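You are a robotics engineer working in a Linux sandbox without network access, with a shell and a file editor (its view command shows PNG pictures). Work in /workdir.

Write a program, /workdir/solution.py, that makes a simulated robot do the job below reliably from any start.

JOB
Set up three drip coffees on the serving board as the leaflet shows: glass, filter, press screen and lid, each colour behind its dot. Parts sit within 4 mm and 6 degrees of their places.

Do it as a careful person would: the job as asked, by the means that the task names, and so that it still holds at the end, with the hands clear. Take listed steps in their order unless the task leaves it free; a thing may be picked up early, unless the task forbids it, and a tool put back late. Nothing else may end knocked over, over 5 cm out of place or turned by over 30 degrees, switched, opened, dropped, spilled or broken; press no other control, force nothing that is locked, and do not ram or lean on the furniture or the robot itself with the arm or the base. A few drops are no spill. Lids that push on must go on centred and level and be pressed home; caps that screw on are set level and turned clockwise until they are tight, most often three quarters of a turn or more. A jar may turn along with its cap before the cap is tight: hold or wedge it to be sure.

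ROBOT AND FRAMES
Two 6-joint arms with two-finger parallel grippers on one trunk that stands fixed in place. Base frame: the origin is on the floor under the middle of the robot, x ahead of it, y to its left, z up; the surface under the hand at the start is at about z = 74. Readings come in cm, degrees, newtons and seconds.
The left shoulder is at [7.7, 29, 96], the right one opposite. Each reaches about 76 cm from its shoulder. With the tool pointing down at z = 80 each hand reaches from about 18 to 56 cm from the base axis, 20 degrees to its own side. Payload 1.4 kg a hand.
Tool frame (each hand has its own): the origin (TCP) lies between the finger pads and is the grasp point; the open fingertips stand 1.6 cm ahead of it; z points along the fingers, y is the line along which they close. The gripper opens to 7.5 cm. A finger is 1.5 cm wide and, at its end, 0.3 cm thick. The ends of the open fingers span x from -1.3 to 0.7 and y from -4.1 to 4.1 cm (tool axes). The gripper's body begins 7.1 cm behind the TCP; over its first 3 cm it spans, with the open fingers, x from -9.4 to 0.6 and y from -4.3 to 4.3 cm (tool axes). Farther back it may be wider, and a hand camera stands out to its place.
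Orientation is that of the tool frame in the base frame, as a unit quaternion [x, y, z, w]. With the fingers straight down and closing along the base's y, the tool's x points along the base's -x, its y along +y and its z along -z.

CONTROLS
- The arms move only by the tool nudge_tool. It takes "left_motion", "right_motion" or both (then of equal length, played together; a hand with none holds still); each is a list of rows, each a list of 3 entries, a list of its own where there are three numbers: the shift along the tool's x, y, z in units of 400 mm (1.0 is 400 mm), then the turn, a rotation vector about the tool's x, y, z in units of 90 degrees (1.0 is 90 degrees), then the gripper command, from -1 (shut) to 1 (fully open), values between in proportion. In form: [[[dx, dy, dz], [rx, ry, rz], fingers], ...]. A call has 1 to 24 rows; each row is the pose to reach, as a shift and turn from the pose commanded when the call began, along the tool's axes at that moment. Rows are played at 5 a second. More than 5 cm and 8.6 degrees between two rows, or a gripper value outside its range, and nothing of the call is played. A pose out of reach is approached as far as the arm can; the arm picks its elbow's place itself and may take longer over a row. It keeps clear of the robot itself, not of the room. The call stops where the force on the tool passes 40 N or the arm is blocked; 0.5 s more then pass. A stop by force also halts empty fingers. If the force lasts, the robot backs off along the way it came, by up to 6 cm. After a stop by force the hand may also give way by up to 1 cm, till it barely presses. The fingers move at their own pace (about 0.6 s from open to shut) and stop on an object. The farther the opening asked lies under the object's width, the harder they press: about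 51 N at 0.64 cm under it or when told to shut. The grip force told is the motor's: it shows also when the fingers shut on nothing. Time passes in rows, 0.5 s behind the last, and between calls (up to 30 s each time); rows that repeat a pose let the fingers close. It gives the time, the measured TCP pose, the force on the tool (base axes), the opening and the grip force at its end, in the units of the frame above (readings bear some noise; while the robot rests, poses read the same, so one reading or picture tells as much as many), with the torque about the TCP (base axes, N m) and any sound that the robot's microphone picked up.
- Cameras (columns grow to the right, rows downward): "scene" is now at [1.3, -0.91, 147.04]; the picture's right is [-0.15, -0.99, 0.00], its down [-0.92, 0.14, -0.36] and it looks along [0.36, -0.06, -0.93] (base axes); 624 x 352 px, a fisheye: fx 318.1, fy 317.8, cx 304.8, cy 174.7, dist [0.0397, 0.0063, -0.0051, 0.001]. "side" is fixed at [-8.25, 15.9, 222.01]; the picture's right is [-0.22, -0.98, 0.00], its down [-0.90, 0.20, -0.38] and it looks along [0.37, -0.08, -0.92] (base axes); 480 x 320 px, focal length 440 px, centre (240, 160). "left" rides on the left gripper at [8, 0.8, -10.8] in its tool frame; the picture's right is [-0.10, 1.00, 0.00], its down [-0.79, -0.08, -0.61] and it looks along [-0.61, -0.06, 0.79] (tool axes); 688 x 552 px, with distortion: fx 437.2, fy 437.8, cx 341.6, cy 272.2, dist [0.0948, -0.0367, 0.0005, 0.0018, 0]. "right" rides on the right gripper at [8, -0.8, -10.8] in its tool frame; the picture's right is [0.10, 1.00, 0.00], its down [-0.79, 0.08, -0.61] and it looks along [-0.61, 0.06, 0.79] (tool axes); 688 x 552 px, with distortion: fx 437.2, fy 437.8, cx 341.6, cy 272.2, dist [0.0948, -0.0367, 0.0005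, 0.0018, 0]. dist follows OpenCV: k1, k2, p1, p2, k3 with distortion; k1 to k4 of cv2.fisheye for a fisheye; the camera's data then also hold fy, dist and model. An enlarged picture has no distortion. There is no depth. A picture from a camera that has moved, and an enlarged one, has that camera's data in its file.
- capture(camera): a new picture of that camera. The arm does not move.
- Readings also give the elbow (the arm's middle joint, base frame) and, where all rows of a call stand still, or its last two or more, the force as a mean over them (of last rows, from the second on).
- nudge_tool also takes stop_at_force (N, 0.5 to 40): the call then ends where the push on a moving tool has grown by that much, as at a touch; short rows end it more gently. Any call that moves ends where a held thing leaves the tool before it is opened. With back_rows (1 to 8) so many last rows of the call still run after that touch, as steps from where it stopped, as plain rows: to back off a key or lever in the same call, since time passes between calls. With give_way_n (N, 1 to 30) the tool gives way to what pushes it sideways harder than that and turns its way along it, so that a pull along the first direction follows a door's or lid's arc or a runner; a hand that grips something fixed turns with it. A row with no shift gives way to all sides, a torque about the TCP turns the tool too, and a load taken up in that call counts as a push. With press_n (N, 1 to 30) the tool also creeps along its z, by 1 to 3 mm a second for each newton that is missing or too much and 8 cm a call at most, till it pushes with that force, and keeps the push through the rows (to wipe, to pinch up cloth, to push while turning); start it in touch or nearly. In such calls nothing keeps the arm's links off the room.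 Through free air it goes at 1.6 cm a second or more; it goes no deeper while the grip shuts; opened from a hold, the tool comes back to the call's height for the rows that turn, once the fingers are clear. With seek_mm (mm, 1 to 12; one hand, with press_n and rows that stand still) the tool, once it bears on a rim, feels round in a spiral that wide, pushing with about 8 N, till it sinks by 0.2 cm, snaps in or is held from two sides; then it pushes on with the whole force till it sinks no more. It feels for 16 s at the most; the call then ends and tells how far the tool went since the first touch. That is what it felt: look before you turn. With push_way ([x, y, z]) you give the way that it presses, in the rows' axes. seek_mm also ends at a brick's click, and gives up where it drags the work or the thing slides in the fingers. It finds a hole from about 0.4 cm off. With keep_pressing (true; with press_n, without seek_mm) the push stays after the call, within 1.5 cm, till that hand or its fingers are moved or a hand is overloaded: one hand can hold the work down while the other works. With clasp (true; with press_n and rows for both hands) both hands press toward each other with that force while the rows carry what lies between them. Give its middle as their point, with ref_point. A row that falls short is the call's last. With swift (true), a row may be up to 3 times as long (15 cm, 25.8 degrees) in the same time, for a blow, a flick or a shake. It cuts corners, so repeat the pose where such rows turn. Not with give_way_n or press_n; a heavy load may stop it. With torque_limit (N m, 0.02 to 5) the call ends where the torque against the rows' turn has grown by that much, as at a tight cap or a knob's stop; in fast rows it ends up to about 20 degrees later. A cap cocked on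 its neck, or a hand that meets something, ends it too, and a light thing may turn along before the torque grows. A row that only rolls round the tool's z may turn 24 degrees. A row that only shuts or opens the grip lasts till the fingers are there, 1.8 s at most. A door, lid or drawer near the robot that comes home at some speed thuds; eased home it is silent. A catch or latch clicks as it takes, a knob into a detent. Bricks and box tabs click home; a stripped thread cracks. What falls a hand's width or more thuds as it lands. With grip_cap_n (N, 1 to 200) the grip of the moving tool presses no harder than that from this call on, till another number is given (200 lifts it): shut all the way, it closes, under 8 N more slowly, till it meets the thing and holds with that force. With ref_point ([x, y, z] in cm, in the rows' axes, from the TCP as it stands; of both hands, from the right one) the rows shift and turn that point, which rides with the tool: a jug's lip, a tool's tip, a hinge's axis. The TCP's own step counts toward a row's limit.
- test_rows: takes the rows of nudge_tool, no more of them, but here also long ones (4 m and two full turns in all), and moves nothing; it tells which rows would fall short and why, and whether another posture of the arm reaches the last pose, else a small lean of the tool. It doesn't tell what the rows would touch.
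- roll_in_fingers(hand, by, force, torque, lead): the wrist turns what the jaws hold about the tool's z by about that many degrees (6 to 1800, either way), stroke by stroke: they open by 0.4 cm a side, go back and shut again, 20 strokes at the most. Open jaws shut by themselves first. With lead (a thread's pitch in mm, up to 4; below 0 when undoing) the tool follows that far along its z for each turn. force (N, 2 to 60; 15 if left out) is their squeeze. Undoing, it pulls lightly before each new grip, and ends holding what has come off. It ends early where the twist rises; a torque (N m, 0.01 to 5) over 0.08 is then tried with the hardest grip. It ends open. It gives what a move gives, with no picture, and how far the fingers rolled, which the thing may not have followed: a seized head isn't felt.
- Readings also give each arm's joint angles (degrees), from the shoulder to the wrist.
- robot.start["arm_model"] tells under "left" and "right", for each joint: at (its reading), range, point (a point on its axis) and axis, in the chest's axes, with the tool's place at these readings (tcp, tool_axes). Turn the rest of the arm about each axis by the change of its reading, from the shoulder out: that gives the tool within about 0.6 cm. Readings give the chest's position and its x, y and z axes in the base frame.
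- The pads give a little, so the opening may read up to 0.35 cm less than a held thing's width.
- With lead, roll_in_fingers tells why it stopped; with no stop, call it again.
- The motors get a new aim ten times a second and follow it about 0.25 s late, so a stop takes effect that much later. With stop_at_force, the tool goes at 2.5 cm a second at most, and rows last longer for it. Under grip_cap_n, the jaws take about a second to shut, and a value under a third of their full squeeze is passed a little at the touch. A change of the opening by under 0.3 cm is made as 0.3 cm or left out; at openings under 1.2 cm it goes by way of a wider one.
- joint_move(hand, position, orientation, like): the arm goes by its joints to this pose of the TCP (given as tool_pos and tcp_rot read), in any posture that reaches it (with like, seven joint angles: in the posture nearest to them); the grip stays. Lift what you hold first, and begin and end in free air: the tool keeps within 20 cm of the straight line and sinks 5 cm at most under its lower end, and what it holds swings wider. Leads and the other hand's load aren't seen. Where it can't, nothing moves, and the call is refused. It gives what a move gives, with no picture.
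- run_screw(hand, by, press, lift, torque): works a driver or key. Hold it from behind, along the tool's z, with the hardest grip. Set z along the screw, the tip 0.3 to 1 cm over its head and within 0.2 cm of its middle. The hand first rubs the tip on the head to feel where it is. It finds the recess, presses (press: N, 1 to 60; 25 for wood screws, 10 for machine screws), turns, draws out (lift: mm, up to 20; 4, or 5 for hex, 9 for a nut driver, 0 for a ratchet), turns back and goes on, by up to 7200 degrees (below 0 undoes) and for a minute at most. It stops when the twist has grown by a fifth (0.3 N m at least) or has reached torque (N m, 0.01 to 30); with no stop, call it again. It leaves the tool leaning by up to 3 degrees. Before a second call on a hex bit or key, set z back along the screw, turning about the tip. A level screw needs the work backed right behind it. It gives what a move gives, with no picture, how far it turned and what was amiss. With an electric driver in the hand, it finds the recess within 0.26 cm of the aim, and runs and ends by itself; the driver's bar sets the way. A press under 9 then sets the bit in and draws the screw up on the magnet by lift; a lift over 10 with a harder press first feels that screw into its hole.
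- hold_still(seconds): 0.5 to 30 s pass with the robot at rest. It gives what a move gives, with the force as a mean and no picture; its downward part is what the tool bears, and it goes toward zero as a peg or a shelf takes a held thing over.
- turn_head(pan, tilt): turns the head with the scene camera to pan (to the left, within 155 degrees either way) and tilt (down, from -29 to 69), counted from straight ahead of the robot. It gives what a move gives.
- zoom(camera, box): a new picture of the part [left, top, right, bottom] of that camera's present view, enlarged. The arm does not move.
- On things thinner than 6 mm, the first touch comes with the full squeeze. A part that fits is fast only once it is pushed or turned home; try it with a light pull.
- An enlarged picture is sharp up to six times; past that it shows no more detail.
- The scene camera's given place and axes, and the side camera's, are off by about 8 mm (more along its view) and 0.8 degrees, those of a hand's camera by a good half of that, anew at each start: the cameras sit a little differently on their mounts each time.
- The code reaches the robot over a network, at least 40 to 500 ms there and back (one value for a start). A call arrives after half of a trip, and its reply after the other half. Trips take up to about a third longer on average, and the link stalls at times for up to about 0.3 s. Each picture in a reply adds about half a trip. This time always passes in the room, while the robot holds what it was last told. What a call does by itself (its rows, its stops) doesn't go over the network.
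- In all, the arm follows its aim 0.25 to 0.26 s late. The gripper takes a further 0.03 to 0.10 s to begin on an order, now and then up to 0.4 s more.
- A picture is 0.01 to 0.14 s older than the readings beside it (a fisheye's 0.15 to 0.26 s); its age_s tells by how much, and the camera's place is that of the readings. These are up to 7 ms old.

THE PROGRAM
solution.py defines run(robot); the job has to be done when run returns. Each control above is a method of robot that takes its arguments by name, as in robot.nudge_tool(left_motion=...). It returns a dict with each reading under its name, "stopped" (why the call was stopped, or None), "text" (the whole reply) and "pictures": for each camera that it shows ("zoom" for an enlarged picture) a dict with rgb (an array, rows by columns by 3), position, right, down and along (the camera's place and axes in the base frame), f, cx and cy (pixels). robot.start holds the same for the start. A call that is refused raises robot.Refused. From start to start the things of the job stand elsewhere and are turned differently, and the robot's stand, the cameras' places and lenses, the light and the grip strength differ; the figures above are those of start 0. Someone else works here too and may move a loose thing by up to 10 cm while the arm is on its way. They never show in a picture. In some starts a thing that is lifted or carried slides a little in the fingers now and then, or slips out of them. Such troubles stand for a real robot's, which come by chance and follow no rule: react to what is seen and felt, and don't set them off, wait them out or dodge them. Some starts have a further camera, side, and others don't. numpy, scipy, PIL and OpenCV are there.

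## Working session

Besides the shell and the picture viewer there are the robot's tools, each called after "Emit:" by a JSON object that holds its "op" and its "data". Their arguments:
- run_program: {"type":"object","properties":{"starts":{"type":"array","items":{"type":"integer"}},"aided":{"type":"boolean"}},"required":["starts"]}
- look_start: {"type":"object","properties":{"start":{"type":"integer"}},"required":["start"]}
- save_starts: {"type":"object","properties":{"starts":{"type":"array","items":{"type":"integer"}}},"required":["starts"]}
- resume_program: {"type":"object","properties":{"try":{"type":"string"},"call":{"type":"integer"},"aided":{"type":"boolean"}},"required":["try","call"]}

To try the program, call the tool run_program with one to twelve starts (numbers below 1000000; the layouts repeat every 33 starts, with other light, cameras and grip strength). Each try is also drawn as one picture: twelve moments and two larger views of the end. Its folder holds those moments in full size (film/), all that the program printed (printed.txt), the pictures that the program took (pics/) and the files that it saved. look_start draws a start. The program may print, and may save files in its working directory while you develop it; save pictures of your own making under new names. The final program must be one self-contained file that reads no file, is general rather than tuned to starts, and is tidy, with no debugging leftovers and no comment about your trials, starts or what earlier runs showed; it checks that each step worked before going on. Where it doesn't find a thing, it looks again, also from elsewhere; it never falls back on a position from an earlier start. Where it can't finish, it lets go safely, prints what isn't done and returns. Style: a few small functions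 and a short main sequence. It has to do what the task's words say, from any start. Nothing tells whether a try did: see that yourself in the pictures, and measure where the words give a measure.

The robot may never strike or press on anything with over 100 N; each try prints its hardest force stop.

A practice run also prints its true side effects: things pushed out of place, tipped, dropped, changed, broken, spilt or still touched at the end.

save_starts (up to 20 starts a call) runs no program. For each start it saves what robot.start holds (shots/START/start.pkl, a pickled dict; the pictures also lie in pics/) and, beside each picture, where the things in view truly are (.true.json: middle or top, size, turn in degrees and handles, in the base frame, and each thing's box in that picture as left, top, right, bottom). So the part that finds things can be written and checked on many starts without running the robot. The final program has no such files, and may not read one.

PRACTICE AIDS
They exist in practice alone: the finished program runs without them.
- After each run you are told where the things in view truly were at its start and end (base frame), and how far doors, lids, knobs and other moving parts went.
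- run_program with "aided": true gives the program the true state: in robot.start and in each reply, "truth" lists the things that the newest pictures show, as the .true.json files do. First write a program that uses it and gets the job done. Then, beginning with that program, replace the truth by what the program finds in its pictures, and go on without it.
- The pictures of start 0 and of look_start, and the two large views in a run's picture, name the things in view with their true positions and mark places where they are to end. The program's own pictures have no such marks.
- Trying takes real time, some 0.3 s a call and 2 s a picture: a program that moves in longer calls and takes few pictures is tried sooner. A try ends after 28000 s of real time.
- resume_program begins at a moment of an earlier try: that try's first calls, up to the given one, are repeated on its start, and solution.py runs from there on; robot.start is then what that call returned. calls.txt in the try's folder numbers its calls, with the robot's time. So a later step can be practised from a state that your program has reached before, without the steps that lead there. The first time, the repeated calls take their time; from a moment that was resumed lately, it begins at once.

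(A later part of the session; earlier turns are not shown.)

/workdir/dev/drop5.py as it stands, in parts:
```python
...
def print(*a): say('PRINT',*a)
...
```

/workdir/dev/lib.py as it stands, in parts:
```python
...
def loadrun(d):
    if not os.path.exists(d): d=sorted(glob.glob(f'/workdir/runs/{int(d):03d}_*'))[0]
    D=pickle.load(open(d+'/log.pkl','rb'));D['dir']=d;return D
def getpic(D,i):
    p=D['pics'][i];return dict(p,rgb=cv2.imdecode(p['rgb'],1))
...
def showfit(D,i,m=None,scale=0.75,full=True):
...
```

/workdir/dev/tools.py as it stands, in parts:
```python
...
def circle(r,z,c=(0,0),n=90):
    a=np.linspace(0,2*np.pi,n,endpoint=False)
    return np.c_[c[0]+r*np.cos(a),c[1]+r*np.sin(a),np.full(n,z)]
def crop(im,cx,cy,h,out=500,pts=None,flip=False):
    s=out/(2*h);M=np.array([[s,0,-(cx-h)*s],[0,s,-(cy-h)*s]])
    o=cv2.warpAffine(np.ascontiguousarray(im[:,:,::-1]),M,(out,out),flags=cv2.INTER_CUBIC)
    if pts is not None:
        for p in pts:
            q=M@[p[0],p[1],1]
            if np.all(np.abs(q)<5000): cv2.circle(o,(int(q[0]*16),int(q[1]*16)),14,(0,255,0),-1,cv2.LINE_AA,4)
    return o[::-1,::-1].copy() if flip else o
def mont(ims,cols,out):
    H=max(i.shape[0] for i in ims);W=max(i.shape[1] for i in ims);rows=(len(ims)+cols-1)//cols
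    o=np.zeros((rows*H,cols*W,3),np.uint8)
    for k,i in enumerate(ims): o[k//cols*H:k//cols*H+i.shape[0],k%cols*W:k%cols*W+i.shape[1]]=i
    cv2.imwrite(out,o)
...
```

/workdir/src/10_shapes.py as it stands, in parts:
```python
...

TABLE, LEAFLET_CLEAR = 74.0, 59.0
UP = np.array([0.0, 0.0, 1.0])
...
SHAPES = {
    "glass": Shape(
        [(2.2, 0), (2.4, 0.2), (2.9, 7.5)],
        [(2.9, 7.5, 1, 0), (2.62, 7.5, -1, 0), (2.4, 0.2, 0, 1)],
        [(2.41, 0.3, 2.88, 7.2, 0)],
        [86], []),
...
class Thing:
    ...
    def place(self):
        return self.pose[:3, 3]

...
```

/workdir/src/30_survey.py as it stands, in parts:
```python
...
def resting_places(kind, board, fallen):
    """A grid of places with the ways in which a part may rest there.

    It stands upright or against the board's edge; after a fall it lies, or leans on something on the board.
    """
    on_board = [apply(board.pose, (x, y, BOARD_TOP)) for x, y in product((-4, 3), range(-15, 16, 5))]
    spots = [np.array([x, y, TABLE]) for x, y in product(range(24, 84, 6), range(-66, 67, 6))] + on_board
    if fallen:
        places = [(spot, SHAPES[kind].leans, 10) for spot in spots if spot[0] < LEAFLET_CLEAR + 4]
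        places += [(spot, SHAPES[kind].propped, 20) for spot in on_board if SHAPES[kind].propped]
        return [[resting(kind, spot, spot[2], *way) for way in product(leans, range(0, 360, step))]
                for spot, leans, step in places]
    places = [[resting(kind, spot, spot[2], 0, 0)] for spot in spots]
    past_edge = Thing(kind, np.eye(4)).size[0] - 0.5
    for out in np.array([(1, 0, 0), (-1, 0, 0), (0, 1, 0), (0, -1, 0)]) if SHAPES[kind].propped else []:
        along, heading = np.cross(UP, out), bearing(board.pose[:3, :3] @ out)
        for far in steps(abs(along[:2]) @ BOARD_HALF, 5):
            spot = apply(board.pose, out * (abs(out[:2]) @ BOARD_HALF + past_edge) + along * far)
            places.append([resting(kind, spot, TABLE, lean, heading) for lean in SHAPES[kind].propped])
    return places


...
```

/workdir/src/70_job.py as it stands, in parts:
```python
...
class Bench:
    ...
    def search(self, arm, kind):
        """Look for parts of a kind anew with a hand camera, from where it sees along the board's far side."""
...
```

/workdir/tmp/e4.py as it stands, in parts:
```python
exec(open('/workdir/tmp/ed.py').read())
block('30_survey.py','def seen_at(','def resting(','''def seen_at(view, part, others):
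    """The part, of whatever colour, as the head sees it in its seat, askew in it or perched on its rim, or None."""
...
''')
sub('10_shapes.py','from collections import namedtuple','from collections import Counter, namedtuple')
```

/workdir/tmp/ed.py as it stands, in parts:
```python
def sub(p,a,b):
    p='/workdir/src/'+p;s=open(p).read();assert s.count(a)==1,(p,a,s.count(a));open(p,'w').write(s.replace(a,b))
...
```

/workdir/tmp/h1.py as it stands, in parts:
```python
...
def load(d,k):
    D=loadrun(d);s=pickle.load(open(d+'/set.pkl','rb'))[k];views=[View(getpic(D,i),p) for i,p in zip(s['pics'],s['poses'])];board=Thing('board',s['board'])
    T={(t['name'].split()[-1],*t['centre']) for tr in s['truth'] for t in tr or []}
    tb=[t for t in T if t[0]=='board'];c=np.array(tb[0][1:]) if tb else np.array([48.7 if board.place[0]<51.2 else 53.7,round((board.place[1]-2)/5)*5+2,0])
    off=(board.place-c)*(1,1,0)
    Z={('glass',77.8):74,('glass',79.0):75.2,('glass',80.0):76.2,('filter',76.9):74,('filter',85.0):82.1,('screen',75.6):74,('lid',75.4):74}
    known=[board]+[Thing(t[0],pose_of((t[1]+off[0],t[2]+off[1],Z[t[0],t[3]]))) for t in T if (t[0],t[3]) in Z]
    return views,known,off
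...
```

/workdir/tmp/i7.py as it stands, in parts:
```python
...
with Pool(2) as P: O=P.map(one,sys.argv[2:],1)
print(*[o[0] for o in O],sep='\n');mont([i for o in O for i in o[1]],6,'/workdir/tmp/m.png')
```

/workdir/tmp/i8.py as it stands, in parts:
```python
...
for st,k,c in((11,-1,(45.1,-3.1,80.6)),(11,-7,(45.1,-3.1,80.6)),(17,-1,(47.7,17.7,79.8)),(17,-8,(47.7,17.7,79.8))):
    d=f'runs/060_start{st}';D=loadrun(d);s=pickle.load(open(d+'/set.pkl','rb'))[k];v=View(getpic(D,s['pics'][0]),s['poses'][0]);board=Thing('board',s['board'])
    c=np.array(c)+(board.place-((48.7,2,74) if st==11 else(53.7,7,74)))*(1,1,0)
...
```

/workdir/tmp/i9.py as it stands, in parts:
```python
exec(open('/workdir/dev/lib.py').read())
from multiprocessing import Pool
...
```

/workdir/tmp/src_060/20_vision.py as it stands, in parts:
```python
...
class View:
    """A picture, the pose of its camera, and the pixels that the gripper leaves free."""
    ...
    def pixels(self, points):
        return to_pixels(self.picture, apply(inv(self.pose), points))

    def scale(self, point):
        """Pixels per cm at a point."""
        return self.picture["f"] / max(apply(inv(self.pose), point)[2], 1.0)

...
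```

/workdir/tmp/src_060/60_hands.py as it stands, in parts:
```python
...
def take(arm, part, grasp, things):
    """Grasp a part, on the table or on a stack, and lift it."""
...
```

```bash
cd /workdir; python3 tmp/g4.py 061 | sed -e 's/S tl ok tl ok tl ok //; s/\(!no [a-z]*\. S-1 \)\{2,\}/!no.. /g' | cut -c1-300
```

```text
===== runs/061_start1
S tr ok tl ok tl ok S tl DROPf12/25 S tl DROPf5/17 
  T(filter,51.4,20.9,77.5) S<f52,19@21> tl ok tl ok tl ok 
  T S tl DROPs8/14 
  T(screen,40.7,3.1,76.6) S<s42,2@32> tl ok !right arm did not get there (out of re S<s42,2@32> !right arm did not get there (out of re S<s42,3@41> tr DROPs8/11 
  T(screen,45.2,-4.5,77.6) S<s46,-6@123> tr ok tl !screen lost. S<s46,-6@123> tl !screen lost. S<s46,-6@123> trF !screen lost. S<s46,-6@123> tl !screen lost. S<s46,-7@123> tl !screen lost. S<s46,-7@123> tl !screen lost. S<s46,-6@123> tl !screen lost.
===== runs/061_start3
S tr !glass lost. S tr ok tl ok tl ok S tl DROPf16/25 
  T(filter,58.0,12.4,77.5) S<f56,12@20> tl DROPf6/17 
  T(filter,57.9,12.2,77.5) S<f56,12@21> tl ok tl ok tl ok 
  T S tl DROPs11/18 
  T(screen,40.7,-0.7,76.6) S<s41,-1@34> tr ok tr ok tr DROPs10/11 
  T S tr !fingers did not get round screen. S tl ok S tr DROPl19/22 
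  T(lid,44.9,10.1,77.7) S-1 tr ok tr ok !no.. !no lid.
===== runs/061_start5
S tr ok tl ok tl ok S tl DROPf15/16 
  T(filter,-14.2,15.3,7.9)(filter,-14.4,15.3,7.9)(filter,-14.5,15.3,7.9) S-1 tl ok tl sd0 
  T(filter,-14.2,15.3,7.9) S-1 tr ok !no.. !no filter. 
  T(filter,-14.1,15.3,7.9)(filter,-14.2,15.3,7.9) S-1 !no filter. 
  T(filter,-14.2,15.3,7.9) S<f41,-69@103> trF !filter lost. 
  T(filter,-14.1,15.3,7.9)(filter,-14.2,15.3,7.9) S-1 !no filter. 
  T(filter,-14.2,15.3,7.9) S-1 !no filter.
===== runs/061_start7
S tl DROPf11/25 
  T(filter,46.2,26.6,77.3) S<f48,25@103> tl ok tl ok tlF sd13 
  T S tr DROPf8/15 
  T(filter,39.5,1.2,77.5) S<f40,0@18> tr ok 
  T S tl DROPs14/17 
  T(screen,46.2,7.6,77.8) S<s46,6@0> tr DROPs9/18 
  T(screen,46.2,7.6,77.8)(screen,57.2,-5.6,75.4) S-1<s46,6@0> tr ok tl ok !no screen. 
  T(screen,57.2,-5.6,75.4) S<s41,-71@123> trF !screen lost. S-1 !no screen. S<s41,-71@123> trF !screen lost. S<f49,-9@0><s40,-69@123> tr ok S-1 !no screen. S<s41,-70@123> trF !screen lost. S<s55,-6@123> !no screen. S<s55,-6@123> !no.. !no screen.
===== runs/061_start9
S tr ok tl ok tl !glass lost. S tl ok S tl DROPf9/15 S tl DROPf14/16 S<f51,-3@103> tl sd0 S<f51,-4@102> tr ok !no filter. S<f51,-3@102> !no filter. S<f51,-4@102> !no filter. S<f51,-3@103> !no filter. S<f51,-4@103> trF !filter lost. S<f51,-3@102> !no filter. S<f51,-3@102> !no filter.
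===== runs/061_start12
S tl DROPf8/26 
  T(filter,47.4,38.8,77.3) S<f50,37@103> tl ok tl ok tlF sd13 
  T S tr !filter lost. S tl DROPf12/18 
  T(filter,20.0,4.0,77.3) S-1 !no.. !no filter.
===== runs/061_start15
S tl ok tl ok tl !glass lost. S tl ok S tl DROPf11/25 
  T(filter,41.2,38.7,77.3) S<f44,39@103> tl ok tl ok tlF sd13 
  T S tr DROPf8/11 
  T(filter,43.2,4.4,79.1) S<f43,5@0> tl ok 
  T S tl DROPs5/16 
  T(screen,40.7,-1.7,76.6) S<s42,-1@41> tl DROPs9/16 
  T(screen,43.9,9.5,77.8) S<s44,10@0> tl ok tr ok tr ok 
  T S tr DROPl10/18 
  T(lid,54.0,-5.0,76.5) S-1 tr ok tr sd0 S-1 tl ok tr DROPl9/14 
  T(lid,57.6,6.8,75.5) S-1 !no lid. S<l57,7@139> !no lid. S<l57,7@139> !no.. !no lid.
===== runs/061_start19
S tr ok tl ok tl ok S tl DROPf11/25 
  T(filter,46.2,23.1,77.3) S<f49,24@103> tl ok tl ok tlF sd13 
  T S tr DROPf8/14 
  T(filter,39.4,1.4,77.4) S<f41,1@19> tr ok 
  T S tl DROPs3/14 S tl DROPs10/14 
  T(screen,44.3,5.8,77.8) S<s44,6@0> tr ok tl ok tr ok 
  T S tr DROPl19/25 
  T(lid,35.4,-7.2,75.5) S<l35,-8@139> tr ok tr ok trF sd139 
  T(lid,35.9,-7.2,75.5) S<l36,-7@138> trF sd48 
  T S tl DROPl5/11 S tl ok S
===== runs/061_start20
S tr ok tl ok tl ok S tl DROPf7/24 
  T(filter,61.2,27.2,77.3) S<f60,24@103> tl ok tl ok tlF !filter lost. 
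  T(filter,60.0,27.2,77.3) S<f59,24@103> tlF sd33 
  T S tr DROPf5/10 
  T(filter,39.6,-3.5,77.8) S<f40,-4@28> tr ok 
  T S tl !left arm did not get there (stopped in S tl DROPs11/16 
  T(screen,43.8,4.5,77.8) S<s43,4@0> tr DROPs14/19 
  T(screen,43.8,4.5,77.8)(screen,44.7,-3.6,77.8) S<s43,4@0><s44,-4@0> tl ok tl ok tr ok 
  T S tr DROPl9/26 S tr DROPl11/20 S tl ok tr ok tr ok S
===== runs/061_start21
S tr ok tl ok tl ok S tl DROPf16/25 
  T(filter,60.8,24.7,77.3) S<f63,26@103> tl ok tlF sd103 
  T(filter,34.8,-6.6,77.3) S<f36,-9@103> tl ok trF sd13 
  T S tr DROPf7/14 S tr ok S tl DROPs13/17 
  T(screen,48.5,7.6,77.6) S<s47,9@123> tr ok tr ok !no screen. S<s47,9@123> !no screen. S<s63,14@123> !no screen. S<s48,8@123> !no screen. S<s48,9@123> !no screen. S<s48,9@123> !no screen. S<s48,9@123> !no screen.
===== runs/061_start22
S tr ok tl ok tl ok S tl DROPf21/28 
  T(filter,58.1,7.4,77.3) S<f58,10@103> tl ok tl ok !no filter. S-1 !no filter. S<f58,10@103> !no filter. S<f58,10@103> !no filter. S<f58,10@103> !no filter. S<f58,10@103> !no filter. S-1 !no filter.
===== runs/061_start23
S tr ok tl ok tl ok S tl DROPf12/24 S tl DROPf11/17 
  T(filter,44.5,5.6,79.1) S<f45,5@0> tl ok tl ok tl ok 
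  T S tl DROPs9/16 
  T(screen,43.0,-1.2,77.8) S<s43,-2@0> tr DROPs9/18 S<s44,-2@0> tl ok tr ok tr ok 
  T S tr DROPl3/23 S tr DROPl10/23 S tr ok tr ok tr ok S
```

```bash
cd /workdir; cat > tmp/j1.py <<'EOF'
import glob,re
seen=set();n=0
for f in sorted(glob.glob('runs/0[2-6]*/out.txt')):
    L=open(f).read().split('\n');take=None;n+=1
    for i,l in enumerate(L):
        if l.startswith('TAKE'): take=l
        if re.search(r'rows \d+.*(left the|slipped|lost)',l) and take:
            key=(f.split('start')[1],take.split()[2])
            if key in seen: continue
            seen.add(key)
            nxt=[x for x in L[i:] if x.startswith('SURVEY')][:2]
            print(f[5:-8],' '.join(take.split()[1:7])[:38],'|',re.search(r'rows \d+ \[.*?\]',l)[0],re.search(r'row \d+',l)[0] if re.search(r'row \d+',l) else '','|',re.sub(r'array|\s+','',nxt[0].split('missing')[1])[:70] if nxt else '')
print(n)
EOF
grep -h "stopped in" runs/061_start20/out.txt | head -2 | cut -c1-250; python3 tmp/j1.py
```

```text
241 t512 l rows 4 [ 35.02 -12.53  81.26] F [ 1.3 -1.3  0.7] gap 0.0 40.1 stopped in row 4 (left hand): the held thing left the tool; the commanded pose is now the measured one  
PRINT Looking again: the left arm did not get there (stopped in row 4 (left hand): the held thing left the tool; the commanded pose is now the measured one).
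024_start5 left glass [53.55 31.4 74. ] | rows 12 [52.52 21.75 85.66] row 6 | [('glass','')]off-table[]
045_start96 left glass [61.01 16.79 74. ] | rows 8 [55.36 12.25 85.95] row 5 | []off-table[]
046_start117 right filter blue [33.83 -0.49 74. | rows 13 [41.33 -6.17 85.78] row 6 | []off-table[]
050_start137 left glass [52.18 31.16 74. ] | rows 12 [52.39 21.68 85.86] row 6 | [('glass','')]off-table[]
050_start139 right screen [ 61.93 -21.47 74. | rows 4 [ 60.5  -21.06  82.55] row 4 | []off-table[]
051_start9 left filter blue [50.68 40.13 74. | rows 7 [50.22 34.01 87.56] row 4 | 
060_start14 right glass [38.67 -9.83 76.36] FALLEN | rows 3 [35.3  -9.56 80.46] row 3 | []off-table[('glass',([37.39,-9.62,76.35]),86)]
060_start8 right filter blue [ 63.13 -11.34 | rows 5 [65.79 -8.71 78.56] row 5 | []off-table[('filter',([33.57,10.68,78.01]),103)]
061_start20 left screen [ 33.62 -14.77 74. | rows 4 [ 35.02 -12.53  81.26] row 4 | []off-table[]
142
```

```bash
cd /workdir; grep -E "fit[0-9]+ sight screen|EXAMINE|TAKE.*screen" runs/061_start1/out.txt | tail -12 | cut -c1-140; cat > tmp/j2.py <<'EOF'
exec(open('/workdir/dev/lib.py').read())
ims=[]
for a in ('1,-1,45.2,-4.5,78','3,-1,44.9,10.1,78','9,-1,49.5,-2.8,84','21,-1,48.5,7.6,78'):
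    st,k,x,y,z=a.split(',');d=f'runs/061_start{st}';D=loadrun(d);S=pickle.load(open(d+'/set.pkl','rb'));s=S[int(k)];c=np.array([x,y,z],float)
    v=View(getpic(D,s['pics'][0]),s['poses'][0]);im=crop(v.picture['rgb'],*v.pixels(c),11*v.scale(c),350,np.zeros((0,2)),False);cv2.putText(im,a,(2,14),0,0.5,(0,0,255),1);ims.append(im)
D=loadrun('runs/061_start1')
I=[i for i,f in enumerate(D['fits']) if f['who']=='sight' and f['things'][0][0]=='screen'][-7:-3]
ims+=[cv2.resize(showfit(D,i),(350,350)) for i in I]
mont(ims,4,'/workdir/tmp/m.png')
EOF
python3 tmp/j2.py
```

```text
TAKE right screen  [46.42 -6.29 78.46] FALLEN 123 to 115 tilt 13 head 30
      fit507 sight screen share 0.00 m 0.00 [2.01 0.82 2.42] [-0.7 -7.5  1.2]
TAKE left screen  [46.06 -4.97 76.22]  tilt 42 head -17
      fit544 sight screen share 0.32 m 0.30 [ 1.13 -2.77 -0.19] [-3.4 -3.5  0. ]
EXAMINE screen 123 to 115 -> 123 to 105
TAKE left screen  [45.85 -5.21 76.19]  tilt 39 head -17
      fit594 sight screen share 0.32 m 0.29 [-0.34 -3.04  2.82] [-1.3  2.1 -0. ]
TAKE left screen  [45.84 -5.23 76.19]  tilt 36 head -17
      fit631 sight screen share 0.27 m 0.25 [ 0.62 -0.38  2.44] [5.1 1.1 0. ]
EXAMINE screen 123 to 115 -> 123 to 60
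TAKE left screen  [45.98 -5.1  76.19]  tilt 48 head -29
      fit681 sight screen share 0.00 m 0.00 [0. 0. 0.] [0. 0. 0.]
```

View /workdir/tmp/m.png

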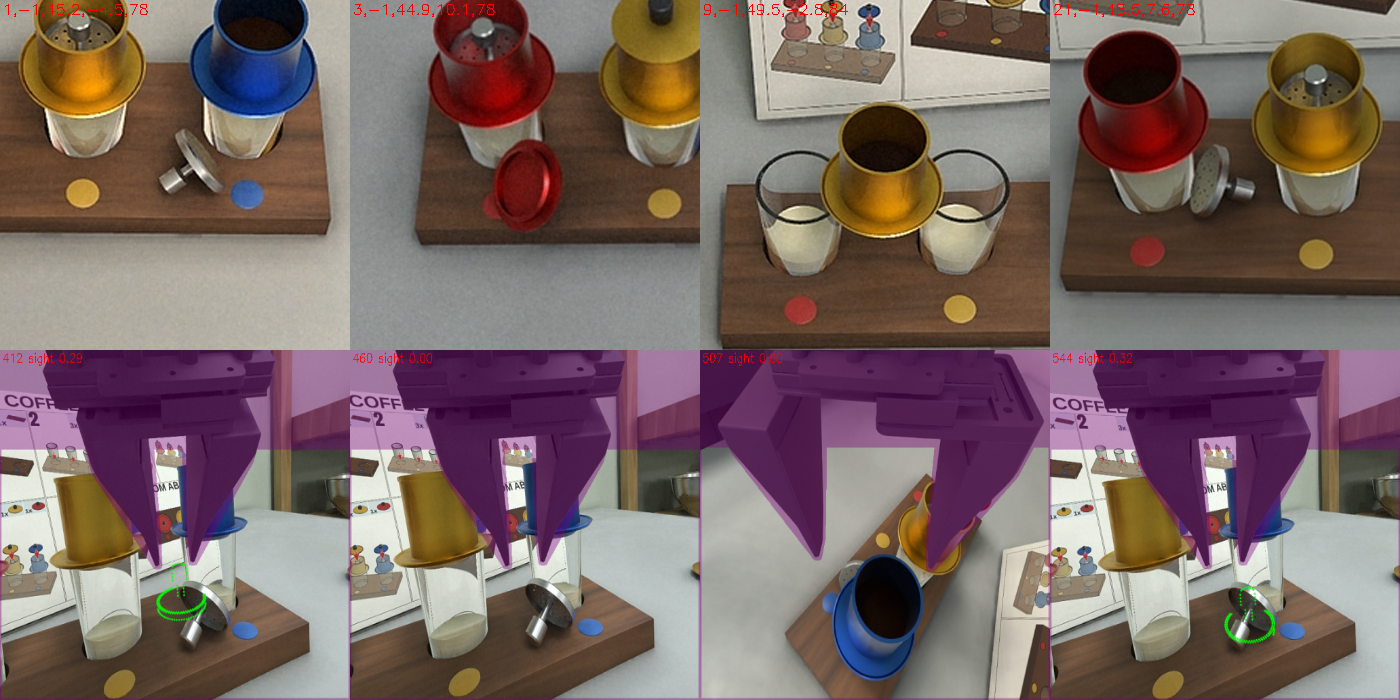

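```bash
cd /workdir; python3 - <<'EOF'
exec(open('/workdir/dev/lib.py').read())
ims=[]
for st in (7,5):
    d=f'runs/061_start{st}';D=loadrun(d);S=pickle.load(open(d+'/set.pkl','rb'));s=S[-3]
    for j in (1,2):
        v=View(getpic(D,s['pics'][j]),s['poses'][j]);im=v.picture['rgb'][:,:,::-1].copy()
        for y in (-70,-60,60,70):
            for x in range(24,80,6): cv2.circle(im,tuple(int(a) for a in v.pixels(np.array([x,y,74.]))),3,(0,255,0),-1)
        ims.append(cv2.resize(im,(400,400),interpolation=cv2.INTER_AREA))
mont(ims,4,'tmp/m.png')
EOF
```

```text
(no output)
```

View /workdir/tmp/m.png

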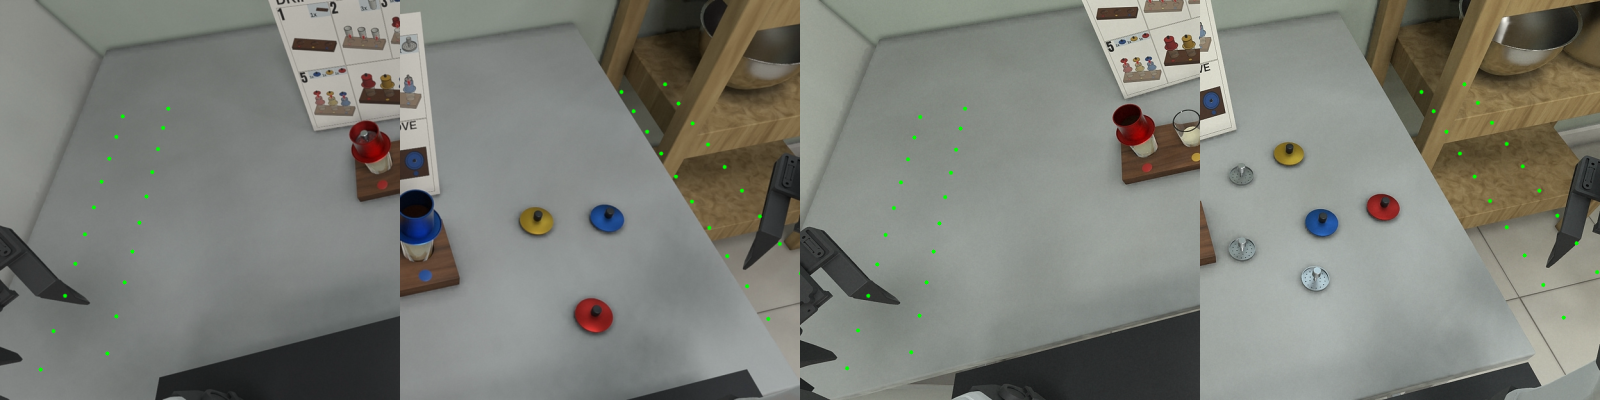

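```bash
cd /workdir; python3 - <<'EOF'
exec(open('/workdir/tmp/ed.py').read())
sub('30_survey.py','''        places = [(spot, SHAPES[kind].leans, 10) for spot in spots if spot[0] < LEAFLET_CLEAR + 4]
''','''        places = [(spot, SHAPES[kind].leans, 10) for spot in spots
                  if spot[0] < LEAFLET_CLEAR + 4 and abs(spot[1] - board.place[1]) < WORKING_WIDTH / 2]
''')
sub('10_shapes.py','TABLE, LEAFLET_CLEAR = 74.0, 59.0','TABLE, LEAFLET_CLEAR, WORKING_WIDTH = 74.0, 59.0, 112.0')
EOF
./build.sh final; awk 'length>120{print FILENAME": "FNR}' solution.py; python3 -m pyflakes solution.py 2>&1 | head; cp solution.py tmp/final_062.py; wc -l solution.py
```

```text
python3.13: No module named pyflakes
1382 solution.py
```

Emit:
{"op": "run_program", "data": {"starts": [154,155,156,157,158,159,160,161,162,163,164,165]}}

```text
start 154: the program ran to its end; ended at 490 s after 283 calls; force stops 0; side effects: none; picture: runs/062_start154/film.png
truly, at the start (base frame, cm): coffee glass middle [36.2, 14.8, 77.8], turned -119.0 degrees; coffee filter middle [33.9, 35.9, 76.9], turned -99.0 degrees; press screen middle [34.3, -16.5, 75.6], turned 131.0 degrees; filter lid middle [41.5, -43.6, 75.4], turned -70.0 degrees; coffee glass middle [56.8, 23.5, 77.8], turned -64.0 degrees; coffee filter middle [57.9, 35.3, 76.9], turned -94.0 degrees; press screen middle [50.8, -21.8, 75.6], turned 108.0 degrees; filter lid middle [51.4, -30.0, 75.4], turned -74.0 degrees; coffee glass middle [46.8, 24.2, 77.8], turned -55.0 degrees; coffee filter middle [68.4, 39.6, 76.9], turned -80.0 degrees; press screen middle [43.2, -28.5, 75.6], turned -121.0 degrees; filter lid middle [58.5, -39.4, 75.4], turned -107.0 degrees; serving board middle [48.7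, 2.0, 75.1], turned -90.0 degrees
truly, at the end (base frame, cm): coffee glass middle [49.7, -8.5, 79.0], turned -153.0 degrees; coffee filter middle [49.7, 12.5, 85.0], turned -133.0 degrees; press screen middle [49.7, 12.6, 86.1], turned 168.0 degrees; filter lid middle [49.8, 12.5, 88.7], turned -6.0 degrees; coffee glass middle [49.8, 12.4, 79.0], turned -79.0 degrees; coffee filter middle [49.7, 2.0, 85.0], turned -133.0 degrees; press screen middle [49.5, -8.3, 86.1], turned 123.0 degrees; filter lid middle [49.7, 1.9, 88.7], turned -35.0 degrees; coffee glass middle [49.7, 2.0, 79.0], turned -82.0 degrees; coffee filter middle [49.6, -8.4, 85.0], turned -122.0 degrees; press screen middle [49.7, 1.9, 86.1], turned -92.0 degrees; filter lid middle [49.6, -8.3, 88.7], turned -71.0 degrees

start 155: the program ran to its end; ended at 544 s after 271 calls; force stops 0; side effects: none; picture: runs/062_start155/film.png
truly, at the start (base frame, cm): coffee glass middle [32.1, 16.5, 77.8], turned -85.0 degrees; coffee filter middle [36.8, 47.0, 76.9], turned -97.0 degrees; press screen middle [37.9, -16.7, 75.6], turned -119.0 degrees; filter lid middle [43.0, -39.8, 75.4], turned -72.0 degrees; coffee glass middle [43.7, 22.8, 77.8], turned -87.0 degrees; coffee filter middle [61.0, 33.9, 76.9], turned -89.0 degrees; press screen middle [55.8, -19.9, 75.6], turned -96.0 degrees; filter lid middle [57.5, -32.9, 75.4], turned 93.0 degrees; coffee glass middle [35.1, 26.7, 77.8], turned -69.0 degrees; coffee filter middle [53.0, 46.3, 76.9], turned -52.0 degrees; press screen middle [45.1, -26.1, 75.6], turned -116.0 degrees; filter lid middle [54.7, -44.9, 75.4], turned -108.0 degrees; serving board middle [48.7, 2.0, 75.1], turned -90.0 degrees
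truly, at the end (base frame, cm): coffee glass middle [49.8, -8.4, 79.0], turned -122.0 degrees; coffee filter middle [49.8, 12.5, 85.0], turned -146.0 degrees; press screen middle [49.8, 12.5, 86.1], turned -86.0 degrees; filter lid middle [49.8, 12.5, 88.7], turned -14.0 degrees; coffee glass middle [49.7, 12.5, 79.0], turned -97.0 degrees; coffee filter middle [49.7, 2.0, 85.0], turned -125.0 degrees; press screen middle [49.7, -8.5, 86.1], turned -81.0 degrees; filter lid middle [49.7, 1.9, 88.7], turned 132.0 degrees; coffee glass middle [49.7, 2.1, 79.0], turned -94.0 degrees; coffee filter middle [49.7, -8.5, 85.0], turned -124.0 degrees; press screen middle [49.8, 1.9, 86.1], turned -86.0 degrees; filter lid middle [49.6, -8.4, 88.7], turned -65.0 degrees

start 156: the program ran to its end; ended at 538 s after 276 calls; force stops 0; side effects: none; picture: runs/062_start156/film.png
truly, at the start (base frame, cm): coffee glass middle [33.2, 15.1, 77.8], turned -64.0 degrees; coffee filter middle [42.3, 44.2, 76.9], turned -117.0 degrees; press screen middle [45.4, -19.8, 75.6], turned -29.0 degrees; filter lid middle [44.5, -33.8, 75.4], turned -125.0 degrees; coffee glass middle [59.1, 24.7, 77.8], turned -156.0 degrees; coffee filter middle [56.0, 34.9, 76.9], turned -93.0 degrees; press screen middle [53.7, -21.2, 75.6], turned -99.0 degrees; filter lid middle [54.7, -31.4, 75.4], turned -112.0 degrees; coffee glass middle [44.5, 23.0, 77.8], turned -88.0 degrees; coffee filter middle [69.5, 40.3, 76.9], turned -110.0 degrees; press screen middle [37.3, -18.8, 75.6], turned -60.0 degrees; filter lid middle [43.6, -44.2, 75.4], turned -113.0 degrees
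truly, at the end (base frame, cm): coffee glass middle [49.8, -8.5, 79.0], turned -100.0 degrees; coffee filter middle [49.7, 12.4, 85.0], turned -162.0 degrees; press screen middle [49.7, 2.1, 86.1], turned -7.0 degrees; filter lid middle [49.7, 12.5, 88.7], turned -74.0 degrees; coffee glass middle [49.8, 2.1, 79.0], turned 174.0 degrees; coffee filter middle [49.7, 2.1, 85.0], turned -133.0 degrees; press screen middle [49.8, -8.5, 86.1], turned -82.0 degrees; filter lid middle [49.7, 2.0, 88.7], turned -73.0 degrees; coffee glass middle [49.8, 12.5, 79.0], turned -99.0 degrees; coffee filter middle [49.7, -8.4, 85.0], turned -137.0 degrees; press screen middle [49.6, 12.6, 86.1], turned -26.0 degrees; filter lid middle [49.7, -8.4, 88.7], turned -66.0 degrees

start 157: the program ran to its end; ended at 698 s after 317 calls; force stops 0; side effects: none; picture: runs/062_start157/film.png
truly, at the start (base frame, cm): coffee glass middle [44.6, 19.7, 77.8], turned -86.0 degrees; coffee filter middle [41.5, 37.7, 76.9], turned -86.0 degrees; press screen middle [39.4, -18.7, 75.6], turned -31.0 degrees; filter lid middle [37.7, -44.2, 75.4], turned -55.0 degrees; coffee glass middle [57.0, 19.4, 77.8], turned -109.0 degrees; coffee filter middle [60.6, 30.0, 76.9], turned -90.0 degrees; press screen middle [55.5, -23.4, 75.6], turned -108.0 degrees; filter lid middle [48.1, -32.1, 75.4], turned -61.0 degrees; coffee glass middle [50.9, 29.5, 77.8], turned -79.0 degrees; coffee filter middle [55.4, 43.2, 76.9], turned -95.0 degrees; press screen middle [39.8, -29.8, 75.6], turned -98.0 degrees; filter lid middle [61.4, -38.4, 75.4], turned -122.0 degrees; serving board middle [53.7, -3.0, 75.1], turned -90.0 degrees
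truly, at the end (base frame, cm): coffee glass middle [54.9, -13.4, 79.0], turned -118.0 degrees; coffee filter middle [54.6, 7.6, 85.0], turned -122.0 degrees; press screen middle [54.7, 7.7, 86.1], turned 0.0 degrees; filter lid middle [54.7, 7.5, 88.7], turned 5.0 degrees; coffee glass middle [54.7, -2.9, 79.0], turned -132.0 degrees; coffee filter middle [54.7, -2.9, 85.0], turned -123.0 degrees; press screen middle [54.6, -13.3, 86.1], turned -146.0 degrees; filter lid middle [54.6, -3.0, 88.7], turned -29.0 degrees; coffee glass middle [54.5, 7.5, 79.0], turned -103.0 degrees; coffee filter middle [54.7, -13.4, 85.0], turned 175.0 degrees; press screen middle [54.6, -3.1, 86.1], turned -73.0 degrees; filter lid middle [54.6, -13.3, 88.7], turned -95.0 degrees
Looking again: the screen is not where it was.

start 158: the program ran to its end; ended at 480 s after 285 calls; force stops 0; side effects: none; picture: runs/062_start158/film.png
truly, at the start (base frame, cm): coffee glass middle [37.0, 25.0, 77.8], turned -55.0 degrees; coffee filter middle [32.7, 43.2, 76.9], turned -152.0 degrees; press screen middle [36.2, -10.6, 75.6], turned 29.0 degrees; filter lid middle [41.3, -36.0, 75.4], turned -77.0 degrees; coffee glass middle [60.0, 25.0, 77.8], turned 141.0 degrees; coffee filter middle [54.5, 36.9, 76.9], turned -88.0 degrees; press screen middle [54.9, -21.0, 75.6], turned 79.0 degrees; filter lid middle [55.3, -30.0, 75.4], turned -108.0 degrees; coffee glass middle [49.9, 24.0, 77.8], turned -125.0 degrees; coffee filter middle [55.6, 47.9, 76.9], turned 165.0 degrees; press screen middle [36.5, -24.5, 75.6], turned -95.0 degrees; filter lid middle [51.6, -41.5, 75.4], turned -73.0 degrees; serving board middle [48.7, 2.0, 75.1], turned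 -90.0 degrees
truly, at the end (base frame, cm): coffee glass middle [49.6, -8.6, 79.0], turned -85.0 degrees; coffee filter middle [49.6, 12.5, 85.0], turned 156.0 degrees; press screen middle [49.6, 12.6, 86.1], turned 60.0 degrees; filter lid middle [49.5, 12.5, 88.7], turned -23.0 degrees; coffee glass middle [49.7, 12.5, 79.0], turned 124.0 degrees; coffee filter middle [49.7, 2.0, 85.0], turned -129.0 degrees; press screen middle [49.6, 2.0, 86.1], turned 102.0 degrees; filter lid middle [49.7, 2.1, 88.7], turned -71.0 degrees; coffee glass middle [49.7, 1.9, 79.0], turned -151.0 degrees; coffee filter middle [49.6, -8.4, 85.0], turned 115.0 degrees; press screen middle [49.7, -8.4, 86.1], turned -79.0 degrees; filter lid middle [49.6, -8.3, 88.7], turned -33.0 degrees
Looking again: the left arm did not get there (stopped in row 7 (left hand): the held thing left the tool; the commanded pose is now the measured one).

start 159: the program ran to its end; ended at 583 s after 322 calls; force stops 0; side effects: none; picture: runs/062_start159/film.png
truly, at the start (base frame, cm): coffee glass middle [41.9, 15.0, 77.8], turned -83.0 degrees; coffee filter middle [39.7, 39.6, 76.9], turned -141.0 degrees; press screen middle [43.4, -23.2, 75.6], turned -173.0 degrees; filter lid middle [44.3, -43.1, 75.4], turned -92.0 degrees; coffee glass middle [62.1, 18.9, 77.8], turned -101.0 degrees; coffee filter middle [59.0, 29.3, 76.9], turned -79.0 degrees; press screen middle [55.8, -26.0, 75.6], turned -103.0 degrees; filter lid middle [56.7, -35.7, 75.4], turned -106.0 degrees; coffee glass middle [43.1, 26.9, 77.8], turned 149.0 degrees; coffee filter middle [54.9, 48.0, 76.9], turned 28.0 degrees; press screen middle [41.2, -34.9, 75.6], turned -57.0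 degrees; filter lid middle [70.2, -46.5, 75.4], turned -72.0 degrees; serving board middle [53.7, -3.0, 75.1], turned -90.0 degrees; leaflet middle [75.8, -15.1, 87.3], turned -89.0 degrees
truly, at the end (base frame, cm): coffee glass middle [54.8, -13.4, 79.0], turned -115.0 degrees; coffee filter middle [54.6, 7.7, 85.0], turned 177.0 degrees; press screen middle [54.6, -13.3, 86.1], turned -165.0 degrees; filter lid middle [54.5, 7.6, 88.7], turned -38.0 degrees; coffee glass middle [54.7, 7.6, 79.0], turned -115.0 degrees; coffee filter middle [54.7, -3.1, 85.0], turned -114.0 degrees; press screen middle [54.6, 7.8, 86.1], turned -68.0 degrees; filter lid middle [54.6, -3.0, 88.7], turned -75.0 degrees; coffee glass middle [54.8, -3.2, 79.0], turned 120.0 degrees; coffee filter middle [54.7, -13.4, 85.0], turned -70.0 degrees; press screen middle [54.5, -3.0, 86.1], turned -22.0 degrees; filter lid middle [54.6, -13.4, 88.7], turned -37.0 degrees
Looking again: the lid is not where it was.

start 160: the program ran to its end; ended at 508 s after 278 calls; force stops 0; side effects: none; picture: runs/062_start160/film.png
truly, at the start (base frame, cm): coffee glass middle [40.2, 22.9, 77.8], turned -92.0 degrees; coffee filter middle [46.0, 46.9, 76.9], turned -95.0 degrees; press screen middle [41.6, -18.3, 75.6], turned -107.0 degrees; filter lid middle [35.7, -28.2, 75.4], turned -98.0 degrees; coffee glass middle [49.6, 23.4, 77.8], turned -126.0 degrees; coffee filter middle [65.8, 33.0, 76.9], turned -73.0 degrees; press screen middle [59.8, -22.2, 75.6], turned -89.0 degrees; filter lid middle [55.8, -32.5, 75.4], turned -108.0 degrees; coffee glass middle [46.6, 34.1, 77.8], turned -123.0 degrees; coffee filter middle [62.1, 48.7, 76.9],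 turned -81.0 degrees; press screen middle [44.2, -28.1, 75.6], turned 69.0 degrees; filter lid middle [53.6, -45.9, 75.4], turned -78.0 degrees; serving board middle [48.7, 2.0, 75.1], turned -90.0 degrees
truly, at the end (base frame, cm): coffee glass middle [49.7, -8.4, 79.0], turned -120.0 degrees; coffee filter middle [49.6, 12.5, 85.0], turned -141.0 degrees; press screen middle [49.7, 12.5, 86.1], turned -75.0 degrees; filter lid middle [49.6, 12.5, 88.7], turned -55.0 degrees; coffee glass middle [49.6, 12.4, 79.0], turned -139.0 degrees; coffee filter middle [49.6, 2.0, 85.0], turned -108.0 degrees; press screen middle [49.6, -8.5, 86.1], turned -71.0 degrees; filter lid middle [49.7, 2.0, 88.7], turned -69.0 degrees; coffee glass middle [49.6, 1.9, 79.0], turned -161.0 degrees; coffee filter middle [49.6, -8.5, 85.0], turned -152.0 degrees; press screen middle [49.6, 2.0, 86.1], turned 105.0 degrees; filter lid middle [49.6, -8.5, 88.7], turned -31.0 degrees

start 161: the program ran to its end; ended at 486 s after 272 calls; force stops 0; side effects: none; picture: runs/062_start161/film.png
truly, at the start (base frame, cm): coffee glass middle [34.3, 18.8, 77.8], turned -102.0 degrees; coffee filter middle [40.4, 38.6, 76.9], turned -101.0 degrees; press screen middle [37.2, -26.2, 75.6], turned -74.0 degrees; filter lid middle [37.2, -40.6, 75.4], turned -107.0 degrees; coffee glass middle [58.4, 18.1, 77.8], turned -64.0 degrees; coffee filter middle [58.5, 29.5, 76.9], turned -95.0 degrees; press screen middle [56.4, -27.6, 75.6], turned -90.0 degrees; filter lid middle [54.4, -37.7, 75.4], turned -71.0 degrees; coffee glass middle [43.6, 26.5, 77.8], turned -121.0 degrees; coffee filter middle [55.0, 42.2, 76.9], turned -167.0 degrees; press screen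 middle [46.2, -25.2, 75.6], turned -17.0 degrees; filter lid middle [55.6, -48.3, 75.4], turned -99.0 degrees
truly, at the end (base frame, cm): coffee glass middle [49.8, -13.5, 79.0], turned -142.0 degrees; coffee filter middle [49.8, 7.6, 85.0], turned -143.0 degrees; press screen middle [49.7, -13.3, 86.1], turned -60.0 degrees; filter lid middle [49.6, 7.5, 88.7], turned -49.0 degrees; coffee glass middle [49.8, 7.5, 79.0], turned -79.0 degrees; coffee filter middle [49.7, -3.0, 85.0], turned -132.0 degrees; press screen middle [49.7, -3.0, 86.1], turned -61.0 degrees; filter lid middle [49.7, -3.1, 88.7], turned -28.0 degrees; coffee glass middle [49.8, -3.0, 79.0], turned -156.0 degrees; coffee filter middle [49.7, -13.5, 85.0], turned 168.0 degrees; press screen middle [49.7, 7.6, 86.1], turned 14.0 degrees; filter lid middle [49.6, -13.4, 88.7], turned -57.0 degrees

start 162: the program ran to its end; ended at 547 s after 304 calls; force stops 0; side effects: none; picture: runs/062_start162/film.png
truly, at the start (base frame, cm): coffee glass middle [37.2, 12.0, 77.8], turned -94.0 degrees; coffee filter middle [39.9, 33.2, 76.9], turned -119.0 degrees; press screen middle [41.7, -25.5, 75.6], turned -109.0 degrees; filter lid middle [38.7, -40.5, 75.4], turned -83.0 degrees; coffee glass middle [61.1, 18.7, 77.8], turned -80.0 degrees; coffee filter middle [65.3, 28.9, 76.9], turned -106.0 degrees; press screen middle [54.3, -24.9, 75.6], turned -92.0 degrees; filter lid middle [66.2, -33.3, 75.4], turned -16.0 degrees; coffee glass middle [38.9, 20.5, 77.8], turned -92.0 degrees; coffee filter middle [58.2, 46.3, 76.9], turned -63.0 degrees; press screen middle [49.6, -31.7, 75.6], turned 165.0 degrees; filter lid middle [52.1, -49.7, 75.4], turned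 -55.0 degrees; serving board middle [53.7, -3.0, 75.1], turned -90.0 degrees
truly, at the end (base frame, cm): coffee glass middle [54.9, -13.5, 79.0], turned -124.0 degrees; coffee filter middle [54.7, 7.5, 85.0], turned -150.0 degrees; press screen middle [54.8, -3.1, 86.1], turned -84.0 degrees; filter lid middle [54.5, 7.5, 88.7], turned -27.0 degrees; coffee glass middle [54.8, 7.3, 79.0], turned -93.0 degrees; coffee filter middle [54.7, -3.1, 85.0], turned -137.0 degrees; press screen middle [54.7, -13.4, 86.1], turned -80.0 degrees; filter lid middle [54.8, -3.0, 88.7], turned 18.0 degrees; coffee glass middle [54.6, -3.1, 79.0], turned -110.0 degrees; coffee filter middle [54.8, -13.5, 85.0], turned -156.0 degrees; press screen middle [54.7, 7.6, 86.1], turned -158.0 degrees; filter lid middle [54.7, -13.4, 88.7], turned -13.0 degrees

start 163: the program ran to its end; ended at 627 s after 321 calls; force stops 0; side effects: none; picture: runs/062_start163/film.png
truly, at the start (base frame, cm): coffee glass middle [36.4, 16.1, 77.8], turned -81.0 degrees; coffee filter middle [37.6, 33.3, 76.9], turned 142.0 degrees; press screen middle [35.2, -24.2, 75.6], turned -106.0 degrees; filter lid middle [45.8, -39.1, 75.4], turned -83.0 degrees; coffee glass middle [52.4, 13.6, 77.8], turned -147.0 degrees; coffee filter middle [58.5, 24.8, 76.9], turned -94.0 degrees; press screen middle [58.2, -28.8, 75.6], turned -83.0 degrees; filter lid middle [59.7, -43.3, 75.4], turned -96.0 degrees; coffee glass middle [46.6, 22.6, 77.8], turned -96.0 degrees; coffee filter middle [58.4, 36.2, 76.9], turned 47.0 degrees; press screen middle [33.3, -34.5, 75.6], turned -64.0 degrees; filter lid middle [69.4, -52.0, 75.4], turned 50.0 degrees; serving board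 middle [48.7, -8.0, 75.1], turned -90.0 degrees
truly, at the end (base frame, cm): coffee glass middle [49.8, -18.5, 79.0], turned -125.0 degrees; coffee filter middle [49.7, 2.6, 85.0], turned 104.0 degrees; press screen middle [49.8, 2.7, 86.1], turned -84.0 degrees; filter lid middle [49.8, 2.6, 88.7], turned -38.0 degrees; coffee glass middle [49.7, -8.1, 79.0], turned -172.0 degrees; coffee filter middle [49.7, -8.0, 85.0], turned -130.0 degrees; press screen middle [49.8, -18.4, 86.1], turned -69.0 degrees; filter lid middle [49.8, -8.0, 88.7], turned -51.0 degrees; coffee glass middle [49.7, 2.4, 79.0], turned -118.0 degrees; coffee filter middle [49.8, -18.5, 85.0], turned -39.0 degrees; press screen middle [49.8, -8.0, 86.1], turned -23.0 degrees; filter lid middle [49.8, -18.5, 88.7], turned 86.0 degrees

start 164: the program ran to its end; ended at 575 s after 343 calls; force stops 0; side effects: none; picture: runs/062_start164/film.png
truly, at the start (base frame, cm): coffee glass middle [36.4, 19.3, 77.8], turned -77.0 degrees; coffee filter middle [37.1, 45.8, 76.9], turned -99.0 degrees; press screen middle [34.7, -16.6, 75.6], turned -102.0 degrees; filter lid middle [40.9, -36.0, 75.4], turned -86.0 degrees; coffee glass middle [48.4, 25.1, 77.8], turned -91.0 degrees; coffee filter middle [59.9, 36.5, 76.9], turned -88.0 degrees; press screen middle [53.2, -17.6, 75.6], turned -2.0 degrees; filter lid middle [56.0, -32.6, 75.4], turned -80.0 degrees; coffee glass middle [38.1, 34.4, 77.8], turned 144.0 degrees; coffee filter middle [52.1, 50.0, 76.9], turned -100.0 degrees; press screen middle [47.4, -29.0, 75.6], turned -89.0 degrees; filter lid middle [47.3, -46.4, 75.4], turned -57.0 degrees; serving board middle [48.7, 2.0, 75.1], turned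 -90.0 degrees
truly, at the end (base frame, cm): coffee glass middle [49.8, -8.6, 79.0], turned -109.0 degrees; coffee filter middle [49.7, 12.5, 85.0], turned -150.0 degrees; press screen middle [49.9, 12.5, 86.1], turned -68.0 degrees; filter lid middle [49.7, 12.6, 88.7], turned -2.0 degrees; coffee glass middle [49.9, 12.5, 79.0], turned -106.0 degrees; coffee filter middle [49.8, 2.0, 85.0], turned -129.0 degrees; press screen middle [49.8, -8.4, 86.1], turned -50.0 degrees; filter lid middle [49.8, 2.1, 88.7], turned -40.0 degrees; coffee glass middle [49.8, 2.1, 79.0], turned 100.0 degrees; coffee filter middle [49.8, -8.4, 85.0], turned 169.0 degrees; press screen middle [49.6, 2.1, 86.1], turned -54.0 degrees; filter lid middle [49.7, -8.4, 88.7], turned -15.0 degrees
Looking again: the lid is not where it was.

start 165: the program ran to its end; ended at 543 s after 275 calls; force stops 0; side effects: none; picture: runs/062_start165/film.png
truly, at the start (base frame, cm): coffee glass middle [36.7, 24.5, 77.8], turned -119.0 degrees; coffee filter middle [35.4, 45.9, 76.9], turned -73.0 degrees; press screen middle [36.7, -19.1, 75.6], turned -100.0 degrees; filter lid middle [35.6, -41.8, 75.4], turned -109.0 degrees; coffee glass middle [51.3, 23.3, 77.8], turned -103.0 degrees; coffee filter middle [48.7, 34.5, 76.9], turned 29.0 degrees; press screen middle [52.2, -19.3, 75.6], turned -115.0 degrees; filter lid middle [47.3, -28.7, 75.4], turned -28.0 degrees; coffee glass middle [38.0, 35.3, 77.8], turned -88.0 degrees; coffee filter middle [62.2, 49.6, 76.9], turned -113.0 degrees; press screen middle [37.4, -29.6, 75.6], turned -26.0 degrees; filter lid middle [47.8, -46.4, 75.4], turned -99.0 degrees; serving board middle [48.7, 2.0, 75.1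], turned -90.0 degrees
truly, at the end (base frame, cm): coffee glass middle [49.8, -8.5, 79.0], turned -150.0 degrees; coffee filter middle [49.6, 12.6, 85.0], turned -120.0 degrees; press screen middle [49.7, 12.5, 86.1], turned -64.0 degrees; filter lid middle [49.6, 12.5, 88.7], turned -42.0 degrees; coffee glass middle [49.7, 12.5, 79.0], turned -122.0 degrees; coffee filter middle [49.6, 2.0, 85.0], turned -9.0 degrees; press screen middle [49.6, -8.4, 86.1], turned -102.0 degrees; filter lid middle [49.7, 2.0, 88.7], turned 7.0 degrees; coffee glass middle [49.7, 2.0, 79.0], turned -131.0 degrees; coffee filter middle [49.8, -8.4, 85.0], turned -174.0 degrees; press screen middle [49.7, 1.9, 86.1], turned 6.0 degrees; filter lid middle [49.8, -8.4, 88.7], turned -49.0 degrees
```

```bash
cd /workdir && cmp solution.py tmp/final_062.py && echo same && ls runs | tail -15 && wc -l solution.py && ls runs/062_start158
```

```text
same
061_start5
061_start7
061_start9
062_start154
062_start155
062_start156
062_start157
062_start158
062_start159
062_start160
062_start161
062_start162
062_start163
062_start164
062_start165
1382 solution.py
calls.txt
film
film.png
pics
printed.txt
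solution.py
```

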